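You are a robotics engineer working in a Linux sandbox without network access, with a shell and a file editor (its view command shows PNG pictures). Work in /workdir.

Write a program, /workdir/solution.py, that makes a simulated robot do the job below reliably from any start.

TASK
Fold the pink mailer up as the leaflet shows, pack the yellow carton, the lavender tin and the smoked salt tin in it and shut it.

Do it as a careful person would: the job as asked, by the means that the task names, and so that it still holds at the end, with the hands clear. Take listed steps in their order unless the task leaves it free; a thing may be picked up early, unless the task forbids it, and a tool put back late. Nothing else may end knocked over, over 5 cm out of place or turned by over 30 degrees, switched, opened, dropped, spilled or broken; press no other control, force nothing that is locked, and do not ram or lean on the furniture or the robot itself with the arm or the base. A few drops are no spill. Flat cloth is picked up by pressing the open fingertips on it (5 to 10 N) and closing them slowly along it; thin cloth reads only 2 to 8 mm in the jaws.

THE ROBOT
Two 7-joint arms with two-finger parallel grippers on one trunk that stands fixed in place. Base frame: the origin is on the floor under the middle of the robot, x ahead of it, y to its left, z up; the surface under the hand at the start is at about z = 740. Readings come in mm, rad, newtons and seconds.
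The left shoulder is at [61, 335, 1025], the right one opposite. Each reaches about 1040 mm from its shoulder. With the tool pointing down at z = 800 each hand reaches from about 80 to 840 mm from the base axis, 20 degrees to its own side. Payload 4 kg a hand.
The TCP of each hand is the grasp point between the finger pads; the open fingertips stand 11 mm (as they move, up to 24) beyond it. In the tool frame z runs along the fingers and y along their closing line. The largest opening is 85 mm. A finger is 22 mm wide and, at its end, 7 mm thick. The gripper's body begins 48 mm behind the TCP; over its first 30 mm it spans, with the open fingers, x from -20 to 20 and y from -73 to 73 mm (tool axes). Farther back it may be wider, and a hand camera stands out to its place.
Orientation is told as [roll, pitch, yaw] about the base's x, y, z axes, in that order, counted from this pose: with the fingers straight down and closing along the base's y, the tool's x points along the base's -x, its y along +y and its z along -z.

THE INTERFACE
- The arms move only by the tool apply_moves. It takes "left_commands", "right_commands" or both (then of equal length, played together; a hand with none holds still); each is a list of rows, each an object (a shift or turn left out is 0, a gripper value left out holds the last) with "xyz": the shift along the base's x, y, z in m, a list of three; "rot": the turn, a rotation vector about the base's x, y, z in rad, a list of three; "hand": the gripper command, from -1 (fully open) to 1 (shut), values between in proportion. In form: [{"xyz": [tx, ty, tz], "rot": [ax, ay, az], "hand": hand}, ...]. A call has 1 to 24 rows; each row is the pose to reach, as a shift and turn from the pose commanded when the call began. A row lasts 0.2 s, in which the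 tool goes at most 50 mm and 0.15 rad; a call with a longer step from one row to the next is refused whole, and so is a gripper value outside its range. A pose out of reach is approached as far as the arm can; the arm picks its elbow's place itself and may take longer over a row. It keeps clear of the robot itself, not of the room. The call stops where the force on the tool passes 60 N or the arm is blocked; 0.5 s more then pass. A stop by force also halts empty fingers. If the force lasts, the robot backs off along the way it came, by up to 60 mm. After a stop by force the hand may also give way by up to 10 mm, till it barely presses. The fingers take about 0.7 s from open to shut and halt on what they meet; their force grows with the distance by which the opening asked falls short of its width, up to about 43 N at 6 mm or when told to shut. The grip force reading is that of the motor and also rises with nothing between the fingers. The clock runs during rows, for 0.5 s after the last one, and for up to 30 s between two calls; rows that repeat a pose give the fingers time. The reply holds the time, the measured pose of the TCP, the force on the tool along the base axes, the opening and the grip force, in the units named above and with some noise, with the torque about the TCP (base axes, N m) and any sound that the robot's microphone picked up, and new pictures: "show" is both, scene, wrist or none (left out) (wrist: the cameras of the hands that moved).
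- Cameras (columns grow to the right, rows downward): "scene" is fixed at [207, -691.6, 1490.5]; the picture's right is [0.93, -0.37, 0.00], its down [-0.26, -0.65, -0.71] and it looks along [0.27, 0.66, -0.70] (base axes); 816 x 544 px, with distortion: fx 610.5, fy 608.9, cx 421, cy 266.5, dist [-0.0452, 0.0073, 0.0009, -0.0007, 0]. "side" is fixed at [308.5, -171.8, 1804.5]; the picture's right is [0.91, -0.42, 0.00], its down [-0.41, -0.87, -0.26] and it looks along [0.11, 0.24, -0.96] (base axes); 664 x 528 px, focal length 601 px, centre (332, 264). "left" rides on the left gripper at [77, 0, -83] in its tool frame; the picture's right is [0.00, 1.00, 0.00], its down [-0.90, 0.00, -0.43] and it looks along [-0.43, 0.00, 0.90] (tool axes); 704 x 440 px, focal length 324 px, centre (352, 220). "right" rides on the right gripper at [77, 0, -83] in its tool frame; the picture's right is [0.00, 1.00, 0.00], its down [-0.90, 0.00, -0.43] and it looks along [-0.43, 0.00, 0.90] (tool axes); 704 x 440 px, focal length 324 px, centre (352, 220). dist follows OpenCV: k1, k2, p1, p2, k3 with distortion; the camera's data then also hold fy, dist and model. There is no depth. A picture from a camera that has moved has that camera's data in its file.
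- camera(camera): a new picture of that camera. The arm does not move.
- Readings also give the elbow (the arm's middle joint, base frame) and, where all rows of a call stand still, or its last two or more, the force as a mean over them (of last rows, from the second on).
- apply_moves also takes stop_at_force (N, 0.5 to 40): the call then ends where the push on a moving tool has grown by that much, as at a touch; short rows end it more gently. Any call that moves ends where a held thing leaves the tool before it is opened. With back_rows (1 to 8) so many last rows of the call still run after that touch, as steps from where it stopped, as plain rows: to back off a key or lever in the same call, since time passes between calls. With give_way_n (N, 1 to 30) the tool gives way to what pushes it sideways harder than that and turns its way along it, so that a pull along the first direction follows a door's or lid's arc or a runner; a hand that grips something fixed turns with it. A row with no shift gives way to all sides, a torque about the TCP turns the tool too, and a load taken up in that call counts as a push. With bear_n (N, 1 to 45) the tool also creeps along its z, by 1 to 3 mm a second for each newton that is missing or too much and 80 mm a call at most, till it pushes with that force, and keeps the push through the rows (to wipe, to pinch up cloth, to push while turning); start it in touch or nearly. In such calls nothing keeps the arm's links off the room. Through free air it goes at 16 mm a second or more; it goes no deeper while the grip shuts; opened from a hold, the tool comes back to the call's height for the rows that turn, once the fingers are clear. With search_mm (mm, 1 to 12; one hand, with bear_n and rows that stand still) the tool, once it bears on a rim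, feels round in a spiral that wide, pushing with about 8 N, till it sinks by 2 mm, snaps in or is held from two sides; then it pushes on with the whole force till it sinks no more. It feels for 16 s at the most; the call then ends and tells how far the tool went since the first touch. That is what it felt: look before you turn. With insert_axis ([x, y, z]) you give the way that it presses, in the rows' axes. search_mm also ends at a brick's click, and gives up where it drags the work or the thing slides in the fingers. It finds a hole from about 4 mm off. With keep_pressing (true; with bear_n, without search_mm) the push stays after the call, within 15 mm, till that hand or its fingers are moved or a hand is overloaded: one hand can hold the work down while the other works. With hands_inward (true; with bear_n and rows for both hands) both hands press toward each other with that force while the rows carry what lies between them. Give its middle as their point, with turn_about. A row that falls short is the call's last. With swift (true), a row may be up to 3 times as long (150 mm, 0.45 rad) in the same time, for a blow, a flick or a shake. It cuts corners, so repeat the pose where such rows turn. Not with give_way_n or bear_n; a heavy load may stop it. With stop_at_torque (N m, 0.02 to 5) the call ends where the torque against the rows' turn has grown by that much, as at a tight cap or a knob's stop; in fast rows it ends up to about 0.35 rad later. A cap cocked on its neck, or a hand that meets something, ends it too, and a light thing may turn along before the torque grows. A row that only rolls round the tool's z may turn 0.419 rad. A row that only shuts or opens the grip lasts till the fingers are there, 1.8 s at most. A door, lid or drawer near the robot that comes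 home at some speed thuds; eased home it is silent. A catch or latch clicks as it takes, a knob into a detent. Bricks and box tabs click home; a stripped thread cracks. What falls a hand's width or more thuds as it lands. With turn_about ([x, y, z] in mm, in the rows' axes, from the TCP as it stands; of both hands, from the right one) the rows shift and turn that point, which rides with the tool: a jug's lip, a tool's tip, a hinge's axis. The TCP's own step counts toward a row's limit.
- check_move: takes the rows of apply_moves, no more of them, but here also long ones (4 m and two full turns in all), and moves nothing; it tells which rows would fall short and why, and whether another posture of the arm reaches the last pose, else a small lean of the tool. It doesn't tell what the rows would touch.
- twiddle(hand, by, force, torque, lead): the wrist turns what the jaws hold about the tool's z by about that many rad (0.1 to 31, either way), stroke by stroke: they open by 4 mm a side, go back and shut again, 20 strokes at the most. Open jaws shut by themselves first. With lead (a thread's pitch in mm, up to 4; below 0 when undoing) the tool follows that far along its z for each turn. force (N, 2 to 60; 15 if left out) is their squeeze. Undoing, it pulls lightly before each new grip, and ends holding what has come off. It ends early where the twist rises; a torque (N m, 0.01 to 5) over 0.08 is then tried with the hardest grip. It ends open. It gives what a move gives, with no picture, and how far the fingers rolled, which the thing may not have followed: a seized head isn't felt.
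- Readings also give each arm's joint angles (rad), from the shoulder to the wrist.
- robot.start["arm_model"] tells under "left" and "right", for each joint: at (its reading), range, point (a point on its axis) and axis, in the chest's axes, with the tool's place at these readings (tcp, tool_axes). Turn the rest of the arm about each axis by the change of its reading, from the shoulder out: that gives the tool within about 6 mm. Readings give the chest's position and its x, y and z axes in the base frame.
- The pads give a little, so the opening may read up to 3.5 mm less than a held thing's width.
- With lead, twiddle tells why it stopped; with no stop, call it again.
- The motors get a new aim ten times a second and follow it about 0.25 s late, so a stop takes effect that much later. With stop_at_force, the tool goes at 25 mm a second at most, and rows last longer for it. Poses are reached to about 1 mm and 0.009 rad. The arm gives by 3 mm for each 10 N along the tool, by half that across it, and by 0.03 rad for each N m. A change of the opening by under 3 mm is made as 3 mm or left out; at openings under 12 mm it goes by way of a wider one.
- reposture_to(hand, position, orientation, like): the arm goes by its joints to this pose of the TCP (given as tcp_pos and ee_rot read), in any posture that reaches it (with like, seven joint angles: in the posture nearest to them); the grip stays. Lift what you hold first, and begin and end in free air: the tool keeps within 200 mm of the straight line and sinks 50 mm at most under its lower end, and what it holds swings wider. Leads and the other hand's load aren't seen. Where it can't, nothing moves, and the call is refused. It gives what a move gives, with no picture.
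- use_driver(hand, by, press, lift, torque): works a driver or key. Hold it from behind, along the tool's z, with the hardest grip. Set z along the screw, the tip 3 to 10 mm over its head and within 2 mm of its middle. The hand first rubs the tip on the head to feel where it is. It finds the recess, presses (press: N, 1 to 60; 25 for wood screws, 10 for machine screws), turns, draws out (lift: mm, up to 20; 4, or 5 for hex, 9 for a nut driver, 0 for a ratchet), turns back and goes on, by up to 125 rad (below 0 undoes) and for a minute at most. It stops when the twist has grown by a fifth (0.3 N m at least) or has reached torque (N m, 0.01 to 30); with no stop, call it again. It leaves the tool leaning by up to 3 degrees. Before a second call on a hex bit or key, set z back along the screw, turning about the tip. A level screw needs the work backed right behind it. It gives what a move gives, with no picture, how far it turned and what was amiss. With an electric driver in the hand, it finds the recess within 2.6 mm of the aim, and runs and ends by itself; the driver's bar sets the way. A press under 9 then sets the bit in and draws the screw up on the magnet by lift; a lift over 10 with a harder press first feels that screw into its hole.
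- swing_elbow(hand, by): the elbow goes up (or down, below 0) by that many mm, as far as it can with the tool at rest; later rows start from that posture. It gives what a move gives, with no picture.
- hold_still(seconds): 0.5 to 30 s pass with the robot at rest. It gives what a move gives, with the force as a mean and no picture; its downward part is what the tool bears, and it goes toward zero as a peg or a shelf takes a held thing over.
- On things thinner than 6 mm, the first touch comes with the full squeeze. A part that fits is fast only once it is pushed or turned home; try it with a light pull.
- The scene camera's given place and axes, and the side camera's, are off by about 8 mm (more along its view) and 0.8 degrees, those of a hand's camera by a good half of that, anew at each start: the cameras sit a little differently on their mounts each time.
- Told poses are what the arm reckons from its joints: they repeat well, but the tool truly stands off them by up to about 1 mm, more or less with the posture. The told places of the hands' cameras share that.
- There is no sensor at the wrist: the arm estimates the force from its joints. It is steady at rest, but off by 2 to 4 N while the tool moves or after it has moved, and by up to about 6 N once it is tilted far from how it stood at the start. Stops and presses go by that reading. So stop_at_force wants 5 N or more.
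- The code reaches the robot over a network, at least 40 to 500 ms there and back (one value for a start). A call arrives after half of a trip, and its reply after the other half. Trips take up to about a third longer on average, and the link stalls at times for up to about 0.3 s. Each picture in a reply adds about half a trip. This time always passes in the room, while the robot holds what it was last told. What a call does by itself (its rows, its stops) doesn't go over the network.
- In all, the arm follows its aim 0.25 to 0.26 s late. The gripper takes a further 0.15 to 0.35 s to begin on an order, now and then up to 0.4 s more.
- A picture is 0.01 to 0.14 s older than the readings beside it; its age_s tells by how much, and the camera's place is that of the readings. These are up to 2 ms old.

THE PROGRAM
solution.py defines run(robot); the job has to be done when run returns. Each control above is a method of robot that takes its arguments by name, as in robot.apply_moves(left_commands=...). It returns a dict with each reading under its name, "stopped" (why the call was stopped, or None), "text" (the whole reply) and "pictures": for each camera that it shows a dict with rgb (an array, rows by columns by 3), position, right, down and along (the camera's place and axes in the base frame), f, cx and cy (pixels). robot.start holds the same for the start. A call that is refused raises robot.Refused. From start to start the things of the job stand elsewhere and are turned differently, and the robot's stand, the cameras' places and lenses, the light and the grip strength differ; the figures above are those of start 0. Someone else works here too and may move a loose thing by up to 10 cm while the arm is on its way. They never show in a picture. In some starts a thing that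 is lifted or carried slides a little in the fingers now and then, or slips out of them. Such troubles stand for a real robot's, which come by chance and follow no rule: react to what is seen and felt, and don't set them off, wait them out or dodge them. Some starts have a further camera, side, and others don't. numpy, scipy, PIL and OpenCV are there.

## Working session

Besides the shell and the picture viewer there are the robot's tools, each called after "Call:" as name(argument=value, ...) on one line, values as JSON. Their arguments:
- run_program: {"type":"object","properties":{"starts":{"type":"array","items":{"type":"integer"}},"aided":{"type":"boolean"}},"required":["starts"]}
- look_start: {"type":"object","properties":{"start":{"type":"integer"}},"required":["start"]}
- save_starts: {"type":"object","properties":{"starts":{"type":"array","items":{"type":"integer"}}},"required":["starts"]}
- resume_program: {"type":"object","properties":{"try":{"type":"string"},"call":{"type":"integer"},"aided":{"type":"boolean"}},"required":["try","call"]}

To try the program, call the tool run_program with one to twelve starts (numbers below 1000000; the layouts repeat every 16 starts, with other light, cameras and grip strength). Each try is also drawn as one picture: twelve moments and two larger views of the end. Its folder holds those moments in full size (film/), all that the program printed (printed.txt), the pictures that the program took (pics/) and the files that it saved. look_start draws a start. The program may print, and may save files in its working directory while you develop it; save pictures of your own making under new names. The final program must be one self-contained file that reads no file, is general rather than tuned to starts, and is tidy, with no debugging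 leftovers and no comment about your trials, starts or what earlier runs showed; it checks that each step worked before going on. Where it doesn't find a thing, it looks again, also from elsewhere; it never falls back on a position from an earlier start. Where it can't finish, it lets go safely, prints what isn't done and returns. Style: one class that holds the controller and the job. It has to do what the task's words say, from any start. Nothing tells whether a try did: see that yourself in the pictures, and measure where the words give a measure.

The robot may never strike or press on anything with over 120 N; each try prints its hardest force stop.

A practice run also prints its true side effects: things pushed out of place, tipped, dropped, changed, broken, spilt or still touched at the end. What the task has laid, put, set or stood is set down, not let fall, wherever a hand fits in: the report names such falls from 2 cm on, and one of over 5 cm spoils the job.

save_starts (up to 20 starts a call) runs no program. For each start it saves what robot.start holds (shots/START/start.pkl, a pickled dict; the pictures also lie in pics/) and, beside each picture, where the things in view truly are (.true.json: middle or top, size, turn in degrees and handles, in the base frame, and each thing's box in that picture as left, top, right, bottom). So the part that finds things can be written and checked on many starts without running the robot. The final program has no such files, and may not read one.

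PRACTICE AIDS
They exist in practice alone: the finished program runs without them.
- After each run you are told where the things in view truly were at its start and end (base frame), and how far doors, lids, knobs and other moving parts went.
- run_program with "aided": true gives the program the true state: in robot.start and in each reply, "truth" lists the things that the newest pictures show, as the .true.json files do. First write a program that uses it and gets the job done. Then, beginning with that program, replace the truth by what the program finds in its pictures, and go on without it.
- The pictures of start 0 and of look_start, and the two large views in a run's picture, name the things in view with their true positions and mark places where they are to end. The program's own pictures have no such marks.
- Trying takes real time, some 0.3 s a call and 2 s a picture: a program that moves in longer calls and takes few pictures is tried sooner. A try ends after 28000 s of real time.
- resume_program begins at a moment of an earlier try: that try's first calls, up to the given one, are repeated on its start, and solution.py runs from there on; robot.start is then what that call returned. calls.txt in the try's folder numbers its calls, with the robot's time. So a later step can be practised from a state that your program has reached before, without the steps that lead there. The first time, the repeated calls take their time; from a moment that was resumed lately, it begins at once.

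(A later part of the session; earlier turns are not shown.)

View /workdir/v/leaf3.png

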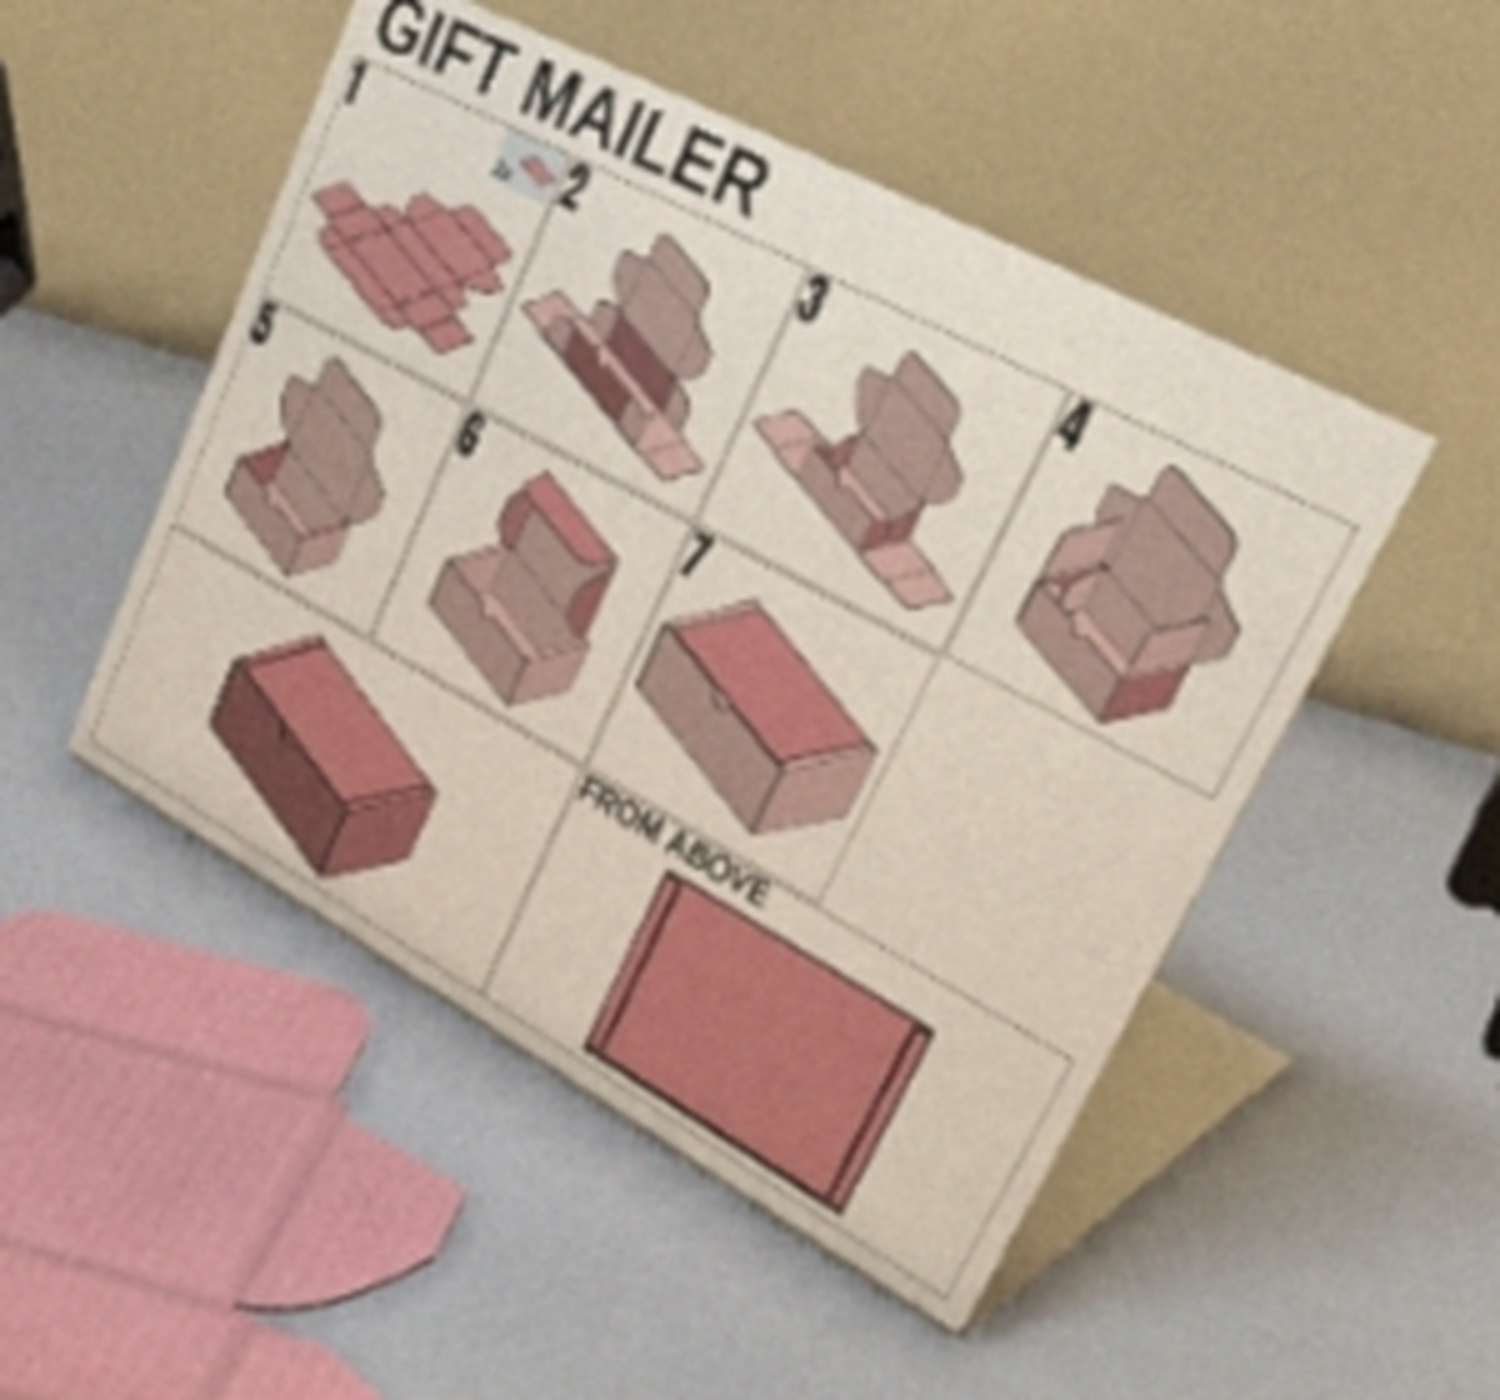

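```bash
cd /workdir; cat > viz.py <<'EOF'
import json,glob,pickle,numpy as np,cv2
def project(p,P):
    d=np.asarray(P,float)-np.asarray(p['position'])
    z=d@np.asarray(p['along']); x=d@np.asarray(p['right'])/z; y=d@np.asarray(p['down'])/z
    if 'dist' in p:
        k1,k2,p1,p2,k3=p['dist']; r2=x*x+y*y; s=1+k1*r2+k2*r2*r2+k3*r2**3
        x,y=x*s+2*p1*x*y+p2*(r2+2*x*x), y*s+p1*(r2+2*y*y)+2*p2*x*y
    u=p['cx']+p['f']*x; v=p['cy']+p.get('fy',p['f'])*y
    u=np.where(z>1,u,-1e4)
    return np.stack([u,v],-1)
def topview(p,x0=100,x1=1100,y0=-600,y1=800,res=2.5,z=741):
    xs=np.arange(x1,x0,-res); ys=np.arange(y1,y0,-res)
    X,Y=np.meshgrid(xs,ys,indexing='ij')
    uv=project(p,np.stack([X,Y,np.full_like(X,z)],-1)).astype(np.float32)
    return cv2.remap(p['rgb'],uv[...,0],uv[...,1],cv2.INTER_LINEAR)
def truth(i):
    T={}
    for f in glob.glob(f'/workdir/shots/{i}/pics/*.true.json'):
        for t in json.load(open(f))['things']: T[t['name']]=t
    return T
def start(i): return pickle.load(open(f'/workdir/shots/{i}/start.pkl','rb'))
EOF
python3 -c "
from viz import *
tiles=[]
for i in range(16):
    T=truth(i); d=start(i)
    l=T.get('mailer leaflet'); print(i,{k:v for k,v in l.items() if k not in('box','name')} if l else None)
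    im=topview(d['pictures']['scene'],res=3.0).copy()
    for x in range(200,1100,200): cv2.line(im,(0,int((1100-x)/3)),(8,int((1100-x)/3)),(255,255,0),1); cv2.putText(im,str(x),(10,int((1100-x)/3)+4),0,.35,(255,255,0))
    cv2.line(im,(int(800/3),0),(int(800/3),400),(0,255,0),1)
    cv2.putText(im,str(i),(420,20),0,.7,(255,255,255),2)
    tiles.append(im)
M=np.vstack([np.hstack(tiles[r*4:r*4+4]) for r in range(4)])
cv2.imwrite('v/top.png',M[...,::-1])
"
```

```text
0 None
1 None
2 {'centre': [717.0, 320.0, 873.0], 'size': [420.0, 193.0, 265.0], 'yaw': -80.0, 'tilt': 0, 'foot_top_z': [740.0, 1005.0]}
3 None
4 {'centre': [755.0, 308.0, 873.0], 'size': [420.0, 193.0, 265.0], 'yaw': -99.0, 'tilt': 0, 'foot_top_z': [740.0, 1005.0]}
5 {'centre': [770.0, 214.0, 873.0], 'size': [420.0, 193.0, 265.0], 'yaw': -106.0, 'tilt': 0, 'foot_top_z': [740.0, 1005.0]}
6 None
7 None
8 {'centre': [755.0, 43.0, 873.0], 'size': [420.0, 193.0, 265.0], 'yaw': -87.0, 'tilt': 0, 'foot_top_z': [740.0, 1005.0]}
9 {'centre': [749.0, 141.0, 873.0], 'size': [420.0, 193.0, 265.0], 'yaw': -94.0, 'tilt': 0, 'foot_top_z': [740.0, 1005.0]}
10 None
11 {'centre': [784.0, 327.0, 873.0], 'size': [420.0, 193.0, 265.0], 'yaw': -78.0, 'tilt': 0, 'foot_top_z': [740.0, 1005.0]}
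12 None
13 None
14 None
15 None
```

View /workdir/v/top.png

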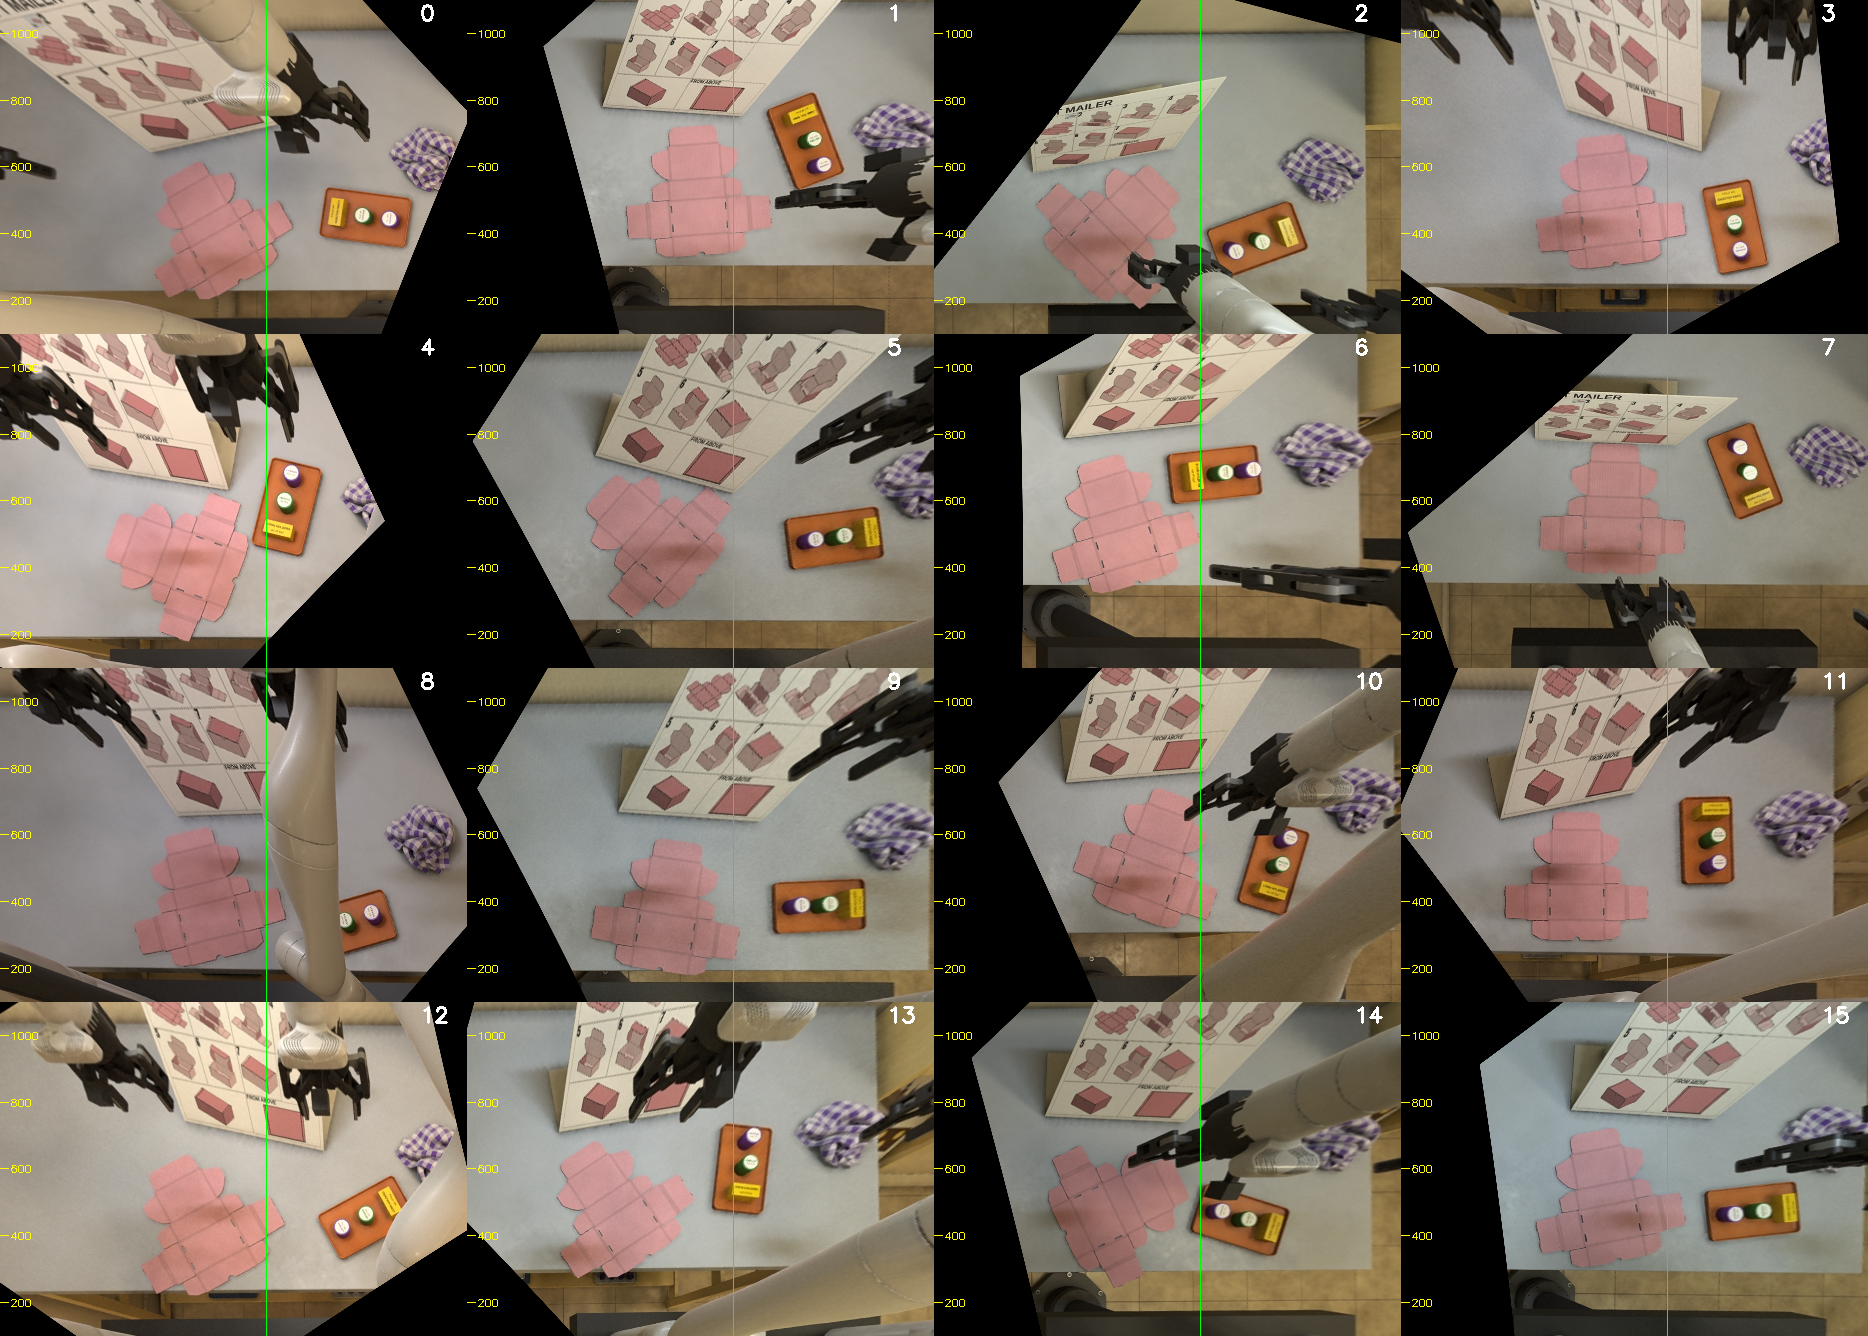

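```bash
cd /workdir; cat > lib.py <<'EOF'
import numpy as np, cv2, pickle
from scipy.spatial.transform import Rotation as Rot
np.set_printoptions(precision=1, suppress=True, linewidth=200)
R0 = np.diag([-1.0, 1.0, -1.0])
def unit(v):
    v = np.asarray(v, float); return v / np.linalg.norm(v)
def rz(deg): return Rot.from_euler('z', deg, degrees=True).as_matrix()
def rx(deg): return Rot.from_euler('x', deg, degrees=True).as_matrix()
def ry(deg): return Rot.from_euler('y', deg, degrees=True).as_matrix()
def frame(z, xh):
    z = unit(z); x = unit(np.asarray(xh, float) - z * np.dot(xh, z))
    return np.column_stack([x, np.cross(z, x), z])
def tiplen(opening):
    return 11.0 - 44.0 + np.sqrt(57.5**2 - (37.0 - (85.4 - opening) / 2) ** 2)
def gcmd(opening): return float(np.clip(1 - 2 * opening / 85.0, -1, 1))
class Bot:
    def __init__(s, robot):
        s.robot = robot; s.r = robot.start; s.cmd = {}; s.T = {}; s.n = 0
        s.open = {h: (0.0 if s.r[h + '_opening'] < 4 else min(85.0, s.r[h + '_opening'])) for h in ('left', 'right')}
        s.take(s.r)
        for h in ('left', 'right'): s.sync(h)
    def take(s, r):
        s.r = r
        tr = r.get('truth')
        if tr:
            if isinstance(tr, dict): tr = tr.get('things', tr)
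            s.seen = set()
            for t in tr: s.T[t['name']] = t; s.seen.add(t['name'])
    def meas(s, h):
        return np.array(s.r[h + '_tcp_pos'], float), Rot.from_euler('xyz', s.r[h + '_ee_rot']).as_matrix() @ R0
    def sync(s, h): s.cmd[h] = s.meas(h)
    def mailer(s):
        m = s.T['pink mailer']; s.Mo = np.array([m['centre'][0], m['centre'][1], 740.0]); s.MR = rz(m['yaw'])
    def W(s, tip, R, opening=0.0):
        """waypoint from a fingertip place and tool axes in the mailer frame"""
        Rw = s.MR @ R
        return (s.Mo + s.MR @ np.asarray(tip, float) - Rw[:, 2] * tiplen(opening), Rw, opening)
    def tip(s, h):
        p, R = s.meas(h); return s.MR.T @ (p + R[:, 2] * tiplen(s.r[h + '_opening']) - s.Mo)
    def force(s, h): return s.MR.T @ np.array(s.r[h + '_contact_force'])
    def angles(s):
        return ' '.join('%s=%.0f' % (''.join(w[0] for w in n.split()[2:]) if n != 'pink mailer lid' else 'lid', t['now']) for n, t in sorted(s.T.items()) if 'now' in t and n in s.seen and 'mailer' in n)
    def log(s, tag):
        m = s.T['pink mailer']
        print('[%d] %s t=%.0f' % (s.n, tag, s.r['clock']), 'L', s.tip('left'), s.force('left'), '%.1f' % s.r['left_opening'], 'R', s.tip('right'), s.force('right'), '%.1f' % s.r['right_opening'], s.r['stopped'] or '')
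        if s.r.get('pictures'): print('     ', m['centre'], m['yaw'], m['tilt'], s.angles())
    def go(s, left=None, right=None, step=45.0, turn=0.14, show=None, hold=0, **opt):
        ways = {h: (w if isinstance(w, list) else [w]) for h, w in (('left', left), ('right', right)) if w is not None}
        n = max(len(w) for w in ways.values())
        rows = {h: [] for h in ways}; cur = {h: s.cmd[h] + (s.open[h],) for h in ways}
        for k in range(n):
            m = 1; nxt = {}
            for h, w in ways.items():
                nxt[h] = w[min(k, len(w) - 1)]
                m = max(m, int(np.ceil(np.linalg.norm(nxt[h][0] - cur[h][0]) / step)), int(np.ceil(Rot.from_matrix(nxt[h][1] @ cur[h][1].T).magnitude() / turn)))
            for h in ways:
                rv = Rot.from_matrix(nxt[h][1] @ cur[h][1].T).as_rotvec()
                for j in range(1, m + 1):
                    f = j / m
                    rows[h].append((cur[h][0] + f * (nxt[h][0] - cur[h][0]), Rot.from_rotvec(rv * f).as_matrix() @ cur[h][1], cur[h][2] + f * (nxt[h][2] - cur[h][2])))
                cur[h] = nxt[h]
        for h in ways: rows[h] += [rows[h][-1]] * hold
        total = len(next(iter(rows.values())))
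        for a in range(0, total, 24):
            args = dict(opt)
            for h in ways:
                p0, Rc = s.cmd[h]
                args[h + '_commands'] = [dict(xyz=((p - p0) / 1000).tolist(), rot=Rot.from_matrix(R @ Rc.T).as_rotvec().tolist(), hand=gcmd(o)) for p, R, o in rows[h][a:a + 24]]
            if show and a + 24 >= total: args['show'] = show
            s.take(s.robot.apply_moves(**args)); s.n += 1
            for h in ways:
                e = rows[h][a:a + 24][-1]; s.cmd[h] = e[:2]; s.open[h] = e[2]
            extra = [l for l in s.r['text'].split('\n') if not l.startswith(('clock', 'left_', 'right_', 'chest'))]
            if extra and any(x.strip() for x in extra): print('   >>', ' | '.join(x for x in extra if x.strip())[:300])
            if s.r['stopped']:
                for h in ways: s.sync(h)
                break
        return s.r
    def cam(s, c):
        r = s.robot.camera(camera=c); s.n += 1
        s.take({**s.r, **r}); return r['pictures'][c]
EOF
cat > e.py <<'EOF'
def run(robot):
    b = Bot(robot); b.mailer()
    print(type(robot.start['truth']))
    # look straight down on the blank with the left camera
    Rl = frame([0, -0.43, -0.9], [0, -1, 0])
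    def campose(c, R):
        Rw = b.MR @ R
        return (b.Mo + b.MR @ np.array(c, float) - Rw @ np.array([77, 0, -83.0]), Rw, 85.0)
    for c in ([0, 110, 330], [0, -20, 220], [0, 190, 220], [120, 0, 200]):
        b.go(left=campose(c, Rl), show='wrist', hold=2); b.log('look')
    Rd = frame([0, 0, -1], [0, -1, 0])
    b.go(left=b.W([-200, 120, 40], Rd, 0), hold=3); b.log('above table')
    b.go(left=b.W([-200, 120, -10], Rd, 0), step=3, stop_at_force=6); b.log('touch')
    print(b.r['text'])
    b.go(left=b.W([-200, 120, 30], Rd, 0), hold=2); b.log('up')
    b.go(left=b.W([0, 0, 30], Rd, 0), hold=2); b.log('over')
    for z in (8, 4, 2, 0, -2):
        b.go(left=b.W([0, 0, z], Rd, 0), hold=3); b.log('z %d' % z)
    b.go(left=b.W([0, 0, -2], Rd, 0), hold=2, show='both'); b.log('end')
EOF
cat lib.py e.py > solution.py
```

```text
(no output)
```

Call:
run_program(starts=[15], aided=true)

```text
start 15: the program ran to its end; ended at 29 s after 14 calls; force stops 0; side effects: gift box is still touched; picture: runs/002_start15/film.png
truly, at the start (base frame, mm): pink mailer middle [440.0, 183.0, 741.0], turned -78.0 degrees; yellow carton middle [488.0, -304.0, 755.0], turned 7.0 degrees; pink mailer inside top [444.0, 184.0, 743.0], turned -78.0 degrees; lavender tin middle [468.0, -146.0, 756.0], turned 7.0 degrees; smoked salt tin middle [478.0, -225.0, 756.0], turned 7.0 degrees; pink mailer right back ear middle [544.0, 94.0, 741.0], turned to 0.0 degrees (shut 90.0, open 0.0); pink mailer back wall middle [523.0, 201.0, 741.0], turned to -0.0 degrees (shut 90.0, open 0.0); pink mailer right outer wall middle [465.0, 67.0, 741.0], turned to -0.0 degrees (shut 90.0, open 0.0); pink mailer right lid wing middle [625.0, 121.0, 741.0],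 turned to 0.0 degrees (shut 90.0, open 0.0); orange prep tray middle [478.0, -227.0, 745.0], turned 7.0 degrees; pink mailer lid middle [604.0, 218.0, 741.0], turned to -0.0 degrees (shut 90.0, open 0.0); pink mailer right wall top middle [472.0, 34.0, 741.0], turned to 0.0 degrees (shut 90.0, open 0.0); pink mailer right inner wall middle [479.0, 1.0, 741.0], turned to 0.0 degrees (shut 90.0, open 0.0); pink mailer right front ear middle [381.0, 60.0, 741.0], turned to -0.0 degrees (shut 90.0, open 0.0); pink mailer left back ear middle [499.0, 307.0, 741.0], turned to 0.0 degrees (shut 90.0, open 0.0); pink mailer front wall middle [358.0, 166.0, 741.0], turned to 0.0 degrees (shut 90.0, open 0.0)
truly, at the end (base frame, mm): pink mailer middle [440.0, 183.0, 741.0], turned -78.0 degrees; yellow carton middle [488.0, -304.0, 755.0], turned 7.0 degrees; pink mailer inside top [444.0, 184.0, 743.0], turned -78.0 degrees; lavender tin middle [468.0, -146.0, 756.0], turned 7.0 degrees; smoked salt tin middle [478.0, -225.0, 756.0], turned 7.0 degrees; pink mailer front wall middle [358.0, 166.0, 741.0], turned to 0.0 degrees (shut 90.0, open 0.0); pink mailer back wall middle [523.0, 201.0, 741.0], turned to 0.0 degrees (shut 90.0, open 0.0); pink mailer left outer wall middle [415.0, 300.0, 741.0], turned to 0.0 degrees (shut 90.0, open 0.0); pink mailer right outer wall middle [465.0, 67.0, 741.0], turned to 0.0 degrees (shut 90.0, open 0.0); pink mailer left front ear middle [336.0, 272.0, 741.0], turned to 0.0 degrees (shut 90.0, open 0.0); pink mailer left back ear middle [499.0, 307.0, 741.0], turned to 0.0 degrees (shut 90.0, open 0.0); pink mailer right front ear middle [381.0, 60.0, 741.0], turned to 0.0 degrees (shut 90.0, open 0.0); pink mailer right back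 ear middle [544.0, 94.0, 741.0], turned to 0.0 degrees (shut 90.0, open 0.0); pink mailer left wall top middle [408.0, 333.0, 741.0], turned to -0.0 degrees (shut 90.0, open 0.0); pink mailer right wall top middle [472.0, 34.0, 741.0], turned to -0.0 degrees (shut 90.0, open 0.0); pink mailer lid middle [604.0, 218.0, 741.0], turned to -0.0 degrees (shut 90.0, open 0.0)
truly, parts that move: pink mailer right back ear turns from 90 (shut) to 0 (open) degrees: 0 at the start, 0 to 0 on the way, 0 at the end; pink mailer back wall turns from 90 (shut) to 0 (open) degrees: -0 at the start, -0 to -0 on the way, 0 at the end; pink mailer right outer wall turns from 90 (shut) to 0 (open) degrees: -0 at the start, -0 to -0 on the way, 0 at the end; pink mailer right lid wing turns from 90 (shut) to 0 (open) degrees: 0 at the start, 0 to 0 on the way, 0 at the end; pink mailer lid turns from 90 (shut) to 0 (open) degrees: -0 at the start, -0 to -0 on the way, -0 at the end; pink mailer right wall top turns from 90 (shut) to 0 (open) degrees: 0 at the start, 0 to 0 on the way, -0 at the end; pink mailer right inner wall turns from 90 (shut) to 0 (open) degrees: 0 at the start, 0 to 0 on the way, 0 at the end; pink mailer right front ear turns from 90 (shut) to 0 (open) degrees: -0 at the start, -0 to -0 on the way, 0 at the end
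he tool changed by as much as was asked; the commanded pose now lies on the row's line, as far along as the tool got
clock: 16.4
left_tcp_pos: [508.0, 401.5, 763.8]
left_ee_rot: [0.002, -0.002, 0.206]
left_contact_force: [-0.6, 0.4, 1.3]
left_torque: [-0.19, -0.04, 0.18]
left_opening: 0.0
left_grip_force: 31.2
left_joint angles: [-0.464, 0.799, -0.468, 1.819, 0.562, 0.658, 2.601]
left_elbow: [324.9, 470.1, 1319.9]
right_tcp_pos: [485.0, -243.9, 1030.8]
right_ee_rot: [0.0, 0.002, 0.002]
right_contact_force: [0.7, 0.7, -1.0]
right_torque: [-0.13, 0.04, 0.06]
right_opening: 85.1
right_grip_force: 0.0
right_joint angles: [-0.518, 0.579, -1.203, 1.499, 0.541, 1.435, 2.442]
right_elbow: [251.0, -450.0, 1380.0]
left joints allow a turn about the tool's z of: [0.873, -6.283]
chest position: [-0.1, -0.1, 1024.8]
chest axes: [[1.0, 0.0, 0.0], [0.0, 1.0, 0.0], [0.0, 0.0, 1.0]]
stopped in row 16 (left hand): the force on the tool changed by as much as was asked; the commanded pose now lies on the row's line, as far along as the tool got
   >> left joints allow a turn about the tool's z of: [0.873, -6.283]
[7] up t=18 L [-199.9  120.1   30.7] [-0.1 -0.7 -1.6] 0.0 R [426.8 -44.7 279.7] [-0.6  0.6 -1.4] 85.1 
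   >> left joints allow a turn about the tool's z of: [1.571, -6.283]
[8] over t=20 L [-0.2 -0.1 29.6] [ 0.9 -1.1 -1. ] 0.0 R [426.9 -44.9 279.7] [-0.   0.9 -1.3] 85.1 
   >> left joints allow a turn about the tool's z of: [1.571, -6.283]
[9] z 8 t=22 L [-0.7 -0.6  8. ] [-0.3 -1.1 -0.8] 0.0 R [426.8 -44.7 279.7] [-0.   1.3 -1.1] 85.1 
   >> left joints allow a turn about the tool's z of: [1.571, -6.283]
[10] z 4 t=23 L [-0.2 -0.3  3.9] [-0.4  0.3 -0.4] 0.0 R [426.8 -44.7 279.7] [ 0.1  1.3 -1.2] 85.1 
   >> left joints allow a turn about the tool's z of: [1.571, -6.283]
[11] z 2 t=25 L [-0.6 -0.1  2.7] [-0.7  0.6  1.1] 0.0 R [426.9 -44.8 279.7] [-0.   1.3 -1.1] 85.1 
   >> left joints allow a turn about the tool's z of: [1.571, -6.283]
[12] z 0 t=26 L [-0.6 -0.1  2.6] [-1.4 -0.7  6.9] 0.0 R [426.9 -44.9 279.8] [ 0.1  1.2 -1.2] 85.1 
   >> left joints allow a turn about the tool's z of: [1.571, -6.283]
[13] z -2 t=28 L [-0.6 -0.   2.5] [-1.8 -1.2  9.2] 0.0 R [426.9 -45.  279.8] [-0.   1.3 -1.1] 85.1 
   >> left joints allow a turn about the tool's z of: [1.571, -6.283]
[14] end t=29 L [-0.6 -0.   2.5] [-1.9 -1.   9.2] 0.0 R [426.9 -45.  279.8] [-0.   1.3 -1.1] 85.1 
      [440.0, 183.0, 741.0] -78.0 0 bw=0 fw=0 lbe=0 lfe=0 low=0 lwt=-0 lid=-0 rbe=0 rfe=0 row=0 rwt=-0
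```

```bash
cd /workdir; ls runs/002_start15 runs/002_start15/pics; head -30 runs/002_start15/printed.txt; cat runs/002_start15/calls.txt | cut -c1-200
```

```text
runs/002_start15:
calls.txt
film
film.png
pics
printed.txt
solution.py

runs/002_start15/pics:
000_left.json
000_left.png
000_right.json
000_right.png
000_scene.json
000_scene.png
000_side.json
000_side.png
001_left.json
001_left.png
002_left.json
002_left.png
003_left.json
003_left.png
005_left.json
005_left.png
018_left.json
018_left.png
018_scene.json
018_scene.png
<class 'list'>
   >> left joints allow a turn about the tool's z of: [0.524, -6.109]
[1] look t=2 L [  0.2 138.8 211.6] [-0.2 -1.7 -2.6] 85.1 R [426.7 -44.6 279.8] [ 0.4  0.2 -0.5] 85.1 
      [440.0, 183.0, 741.0] -78.0 0 bw=-0 lbe=0 llw=0 low=-0 lid=-0 rbe=0 rlw=0 row=-0 rwt=0 tf=-0
   >> left joints allow a turn about the tool's z of: [1.396, -6.283]
[2] look t=4 L [  0.1   8.5 101.7] [ 0.9  0.1 -2.1] 85.1 R [426.8 -44.7 279.8] [ 0.2  0.3 -0.5] 85.1 
      [440.0, 183.0, 741.0] -78.0 0 bw=-0 fw=0 lbe=0 lfe=-0 low=-0 lwt=0 lid=-0 rbe=0 rfe=-0 row=-0 rwt=0
   >> left hand out of reach, approached as far as the arm can: row 5 (row 5: joint 6 at its end (1 is at the shoulder); short by 8.0 mm and 0.0 rad) | left joints allow a turn about the tool's z of: [0.349, -5.76]
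[3] look t=6 L [  0.5 210.6 101.9] [ 1.3  0.2 -1.4] 85.1 R [426.7 -44.7 279.8] [-0.   0.4 -0.7] 85.1 
      [440.0, 183.0, 741.0] -78.0 0 bw=-0 lbe=0 llw=0 low=-0 lid=-0 rbe=0 rlw=0 row=-0 rwt=0 tf=-0
   >> left joints allow a turn about the tool's z of: [1.222, -6.109]
[4] look t=9 L [120.   20.7  81.9] [ 0.1 -1.  -2.5] 85.1 R [426.8 -44.7 279.8] [-0.5  0.6 -0.2] 85.1 
      [440.0, 183.0, 741.0] -78.0 0 bw=-0 fw=0 lbe=0 low=-0 lid=-0 rbe=0 rfe=-0 riw=0 rlw=0 row=-0 rwt=0
   >> left joints allow a turn about the tool's z of: [0.873, -6.283]
[5] above table t=12 L [-199.7  111.6   39.7] [ 0.5 -2.1  0.2] 0.0 R [426.7 -44.7 279.7] [-0.7  1.1 -1.1] 85.1 
   >> left joints allow a turn about the tool's z of: [0.873, -6.283] | stopped in row 16 (left hand): the force on the tool changed by as much as was asked; the commanded pose now lies on the row's line, as far along as the tool got
[6] touch t=16 L [-199.6  112.    -0.4] [-0.5 -0.5  1.3] 0.0 R [426.9 -44.8 279.7] [-0.5  0.8 -1. ] 85.1 stopped in row 16 (left hand): the force on the tool changed by as much as was asked; the commanded pose now lies on the row's line, as far along as the tool got
clock: 16.4
left_tcp_pos: [508.0, 401.5, 763.8]
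left_ee_rot: [0.002, -0.002, 0.206]
left_contact_force: [-0.6, 0.4, 1.3]
left_torque: [-0.19, -0.04, 0.18]
left_opening: 0.0
left_grip_force: 31.2
left_joint angles: [-0.464, 0.799, -0.468, 1.819, 0.562, 0.658, 2.601]
left_elbow: [324.9, 470.1, 1319.9]
right_tcp_pos: [485.0, -243.9, 1030.8]
right_ee_rot: [0.0, 0.002, 0.002]
right_contact_force: [0.7, 0.7, -1.0]
right_torque: [-0.13, 0.04, 0.06]
1 1.9 s apply_moves
2 4.1 s apply_moves
3 6.5 s apply_moves
4 9.3 s apply_moves
5 12.4 s apply_moves
6 16.4 s apply_moves
7 17.7 s apply_moves
8 20.0 s apply_moves
9 21.6 s apply_moves
10 23.1 s apply_moves
11 24.7 s apply_moves
12 26.2 s apply_moves
13 27.8 s apply_moves
14 29.1 s apply_moves
```

View /workdir/runs/002_start15/film.png

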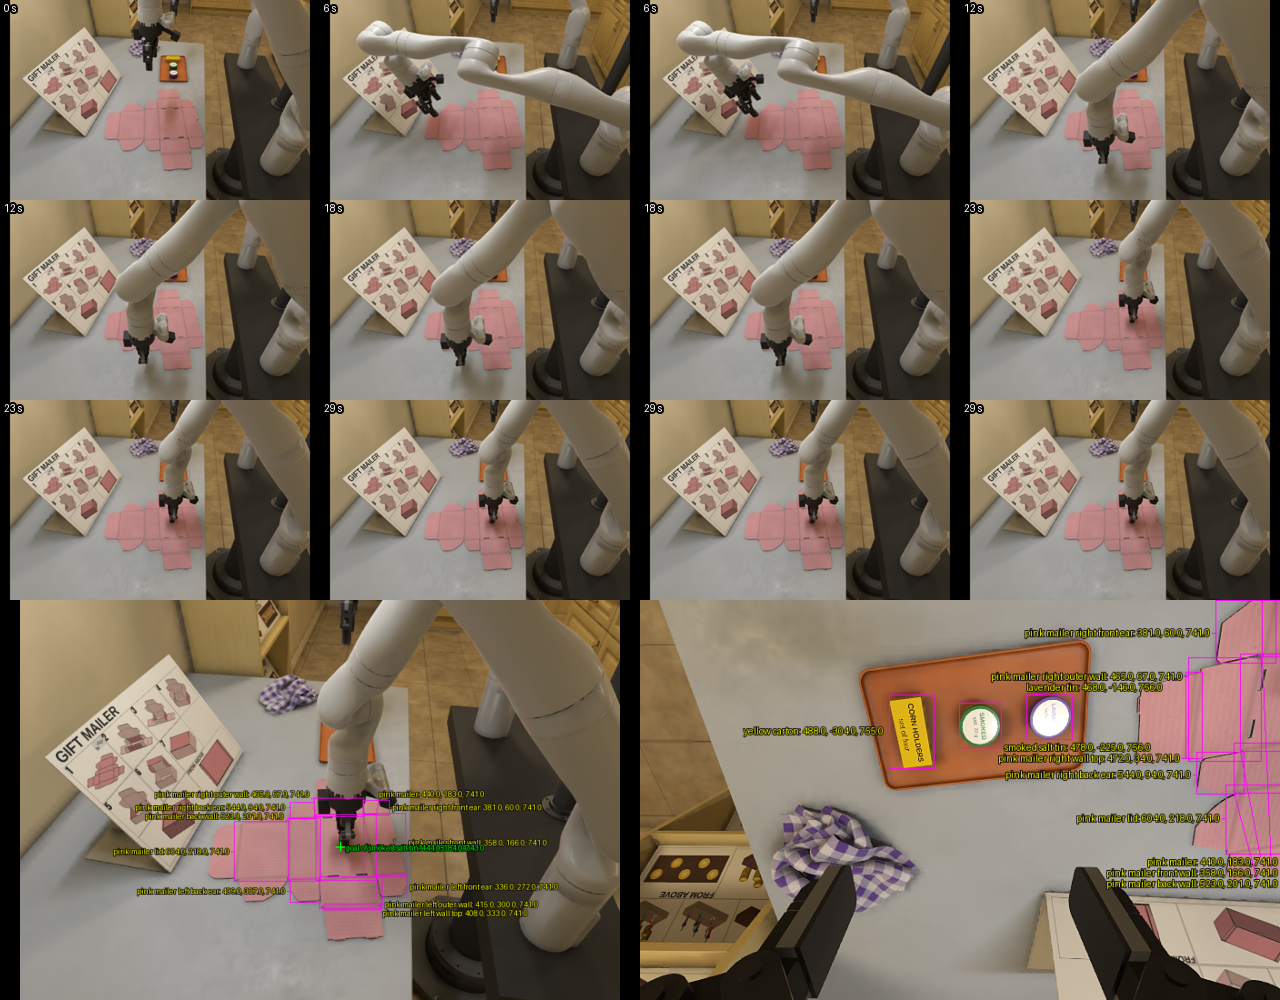

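```bash
cd /workdir; cat >> viz.py <<'EOF'
def loadpic(path):
    p=json.load(open(path+'.json')); p['rgb']=cv2.imread(path+'.png')[...,::-1].copy(); return p
def mview(p,Mo,yaw,x0=-230,x1=230,y0=-130,y1=290,res=0.3,z=743):
    xs=np.arange(x0,x1,res); ys=np.arange(y1,y0,-res)
    X,Y=np.meshgrid(xs,ys); a=np.radians(yaw)
    P=np.stack([Mo[0]+np.cos(a)*X-np.sin(a)*Y,Mo[1]+np.sin(a)*X+np.cos(a)*Y,np.full_like(X,z)],-1)
    uv=project(p,P).astype(np.float32)
    im=cv2.remap(p['rgb'],uv[...,0],uv[...,1],cv2.INTER_CUBIC)
    return im
def grid(im,x0,y1,res,step=20):
    im=im.copy(); H,W=im.shape[:2]
    for x in range(-400,400,step):
        u=int(round((x-x0)/res))
        if 0<=u<W:
            cv2.putText(im,str(x),(u+2,12),0,.4,(255,255,0))
            for y in range(-400,400,step):
                v=int(round((y1-y)/res))
                if 0<=v<H: cv2.drawMarker(im,(u,v),(0,0,255),cv2.MARKER_CROSS,5)
    for y in range(-400,400,step):
        v=int(round((y1-y)/res))
        if 0<=v<H: cv2.putText(im,str(y),(2,v-2),0,.4,(255,255,0))
    return im
EOF
python3 -c "
from viz import *
d='runs/002_start15/pics/'
a=grid(mview(loadpic(d+'005_left'),(440,183),-78,x0=-20,x1=240,y0=-130,y1=130,res=0.27),-20,130,0.27)
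b=grid(mview(loadpic(d+'003_left'),(440,183),-78,x0=-20,x1=160,y0=40,y1=300,res=0.27),-20,300,0.27)
cv2.imwrite('v/a.png',np.hstack([a,b])[...,::-1])
"
```

```text
(no output)
```

View /workdir/v/a.png

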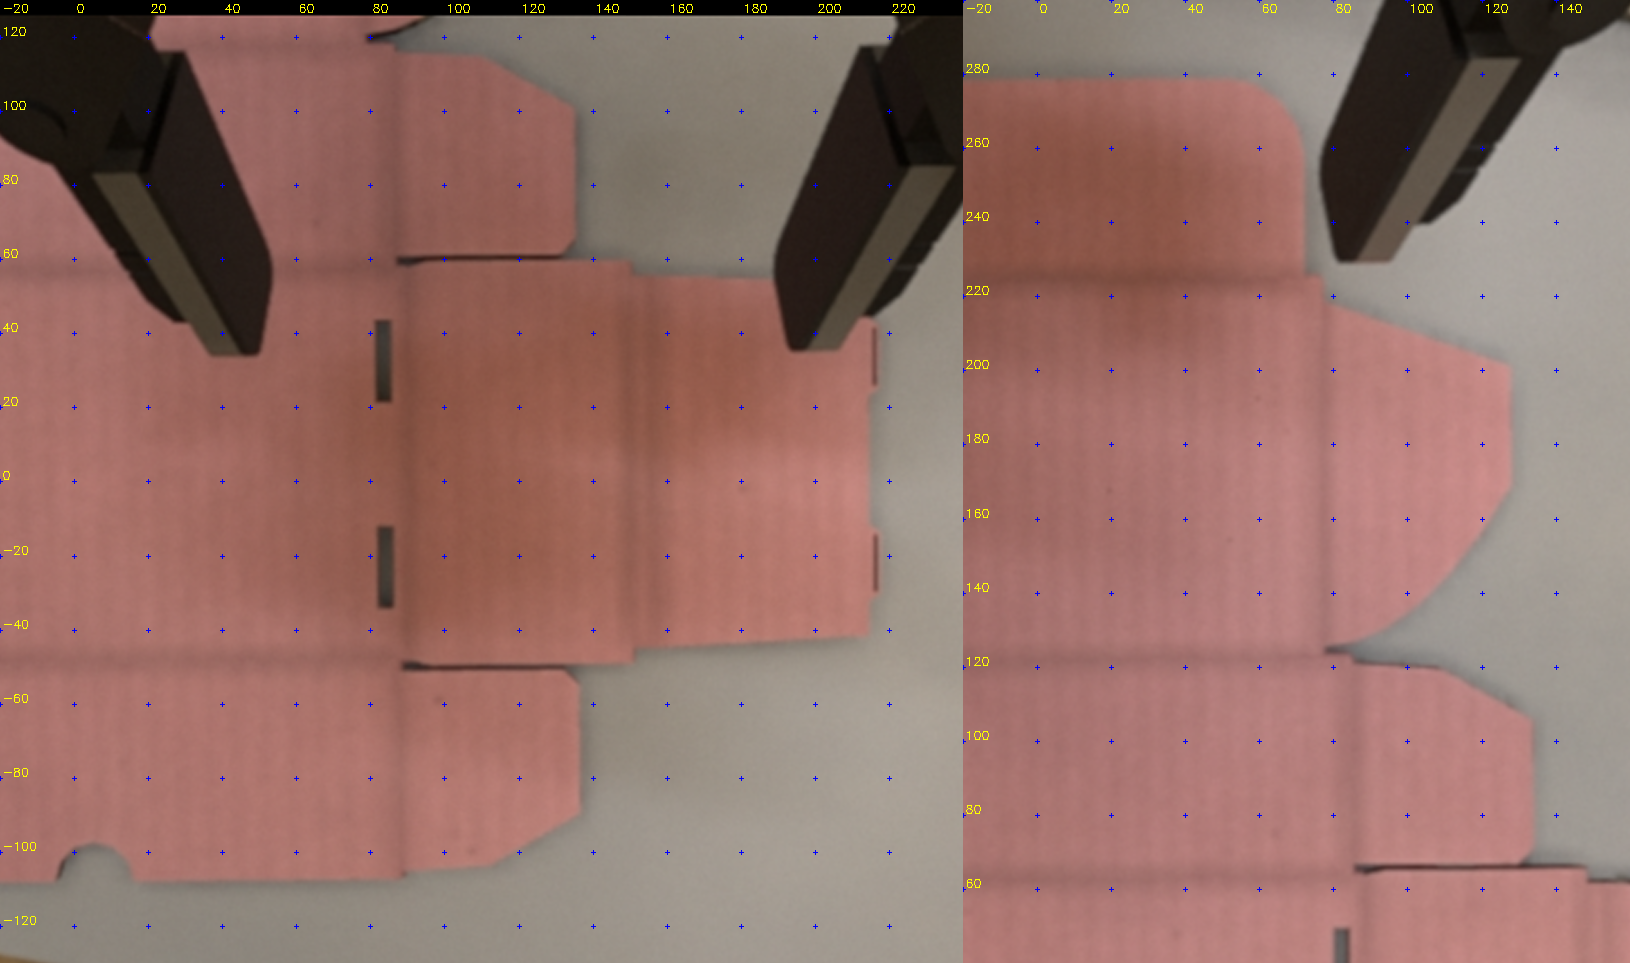

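```bash
cd /workdir; python3 - <<'EOF'
s=open('lib.py').read()
s=s.replace("if not l.startswith(('clock', 'left_', 'right_', 'chest'))]","if not l.startswith(('clock', 'left_', 'right_', 'chest', 'left joints', 'right joints'))]")
s+='''
def corner(R, d, opening=0.0):
    """offset from the tips' middle to the tip corner that reaches farthest along d"""
    d = np.asarray(d, float)
    sx = R[:, 0] @ d; sy = R[:, 1] @ d
    return R[:, 0] * 11.0 * (np.sign(sx) if abs(sx) > 1e-3 else 0) + R[:, 1] * (opening / 2 + 7.5) * (np.sign(sy) if abs(sy) > 1e-3 else 0)
def lean(toward, deg, cam):
    """tool axes with the wrist leaning by deg toward a level direction, the camera toward cam"""
    t = unit([toward[0], toward[1], 0]); a = np.radians(deg)
    return frame(-(t * np.sin(a) + np.array([0, 0, np.cos(a)])), [cam[0], cam[1], 0])
'''
open('lib.py','w').write(s)
EOF
cat > e.py <<'EOF'
def run(robot):
    b = Bot(robot); b.mailer()
    RL = lean([-1, 0], 25, [0, -1]); RR = lean([1, 0], 20, [0, -1])
    cl = corner(RL, [0, 0, -1]); cr = corner(RR, [0, 0.3, -1])
    b.go(left=b.W([-60, 25, 60] - cl, RL), right=b.W([50, -125, 100] - cr, RR), hold=2); b.log('above')
    b.sync('left'); b.sync('right')
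    b.go(left=b.W([-60, 25, -4] - cl, RL), right=b.W([50, -120, 0.8] - cr, RR), step=15, hold=2, show='both'); b.log('down')
    for y in (-115, -113, -111, -109):
        b.go(right=b.W([50, y, 0.8] - cr, RR), hold=2); b.log('y %d' % y)
    def arc(a, r=55.5): return b.W(np.array([50, -54 - r * np.cos(np.radians(a)), 0.8 + r * np.sin(np.radians(a))]) - cr, RR)
    for a0, a1 in ((0, 5), (5, 15), (15, 30)):
        b.go(right=[arc(a) for a in np.arange(a0 + 2.5, a1 + .1, 2.5)], hold=2, show='both'); b.log('arc %d' % a1)
    b.go(right=arc(30, 70), hold=2, show='both'); b.log('free')
    b.go(right=arc(30, 70), hold=20, show='both'); b.log('free')
EOF
cat lib.py e.py > solution.py
```

```text
(no output)
```

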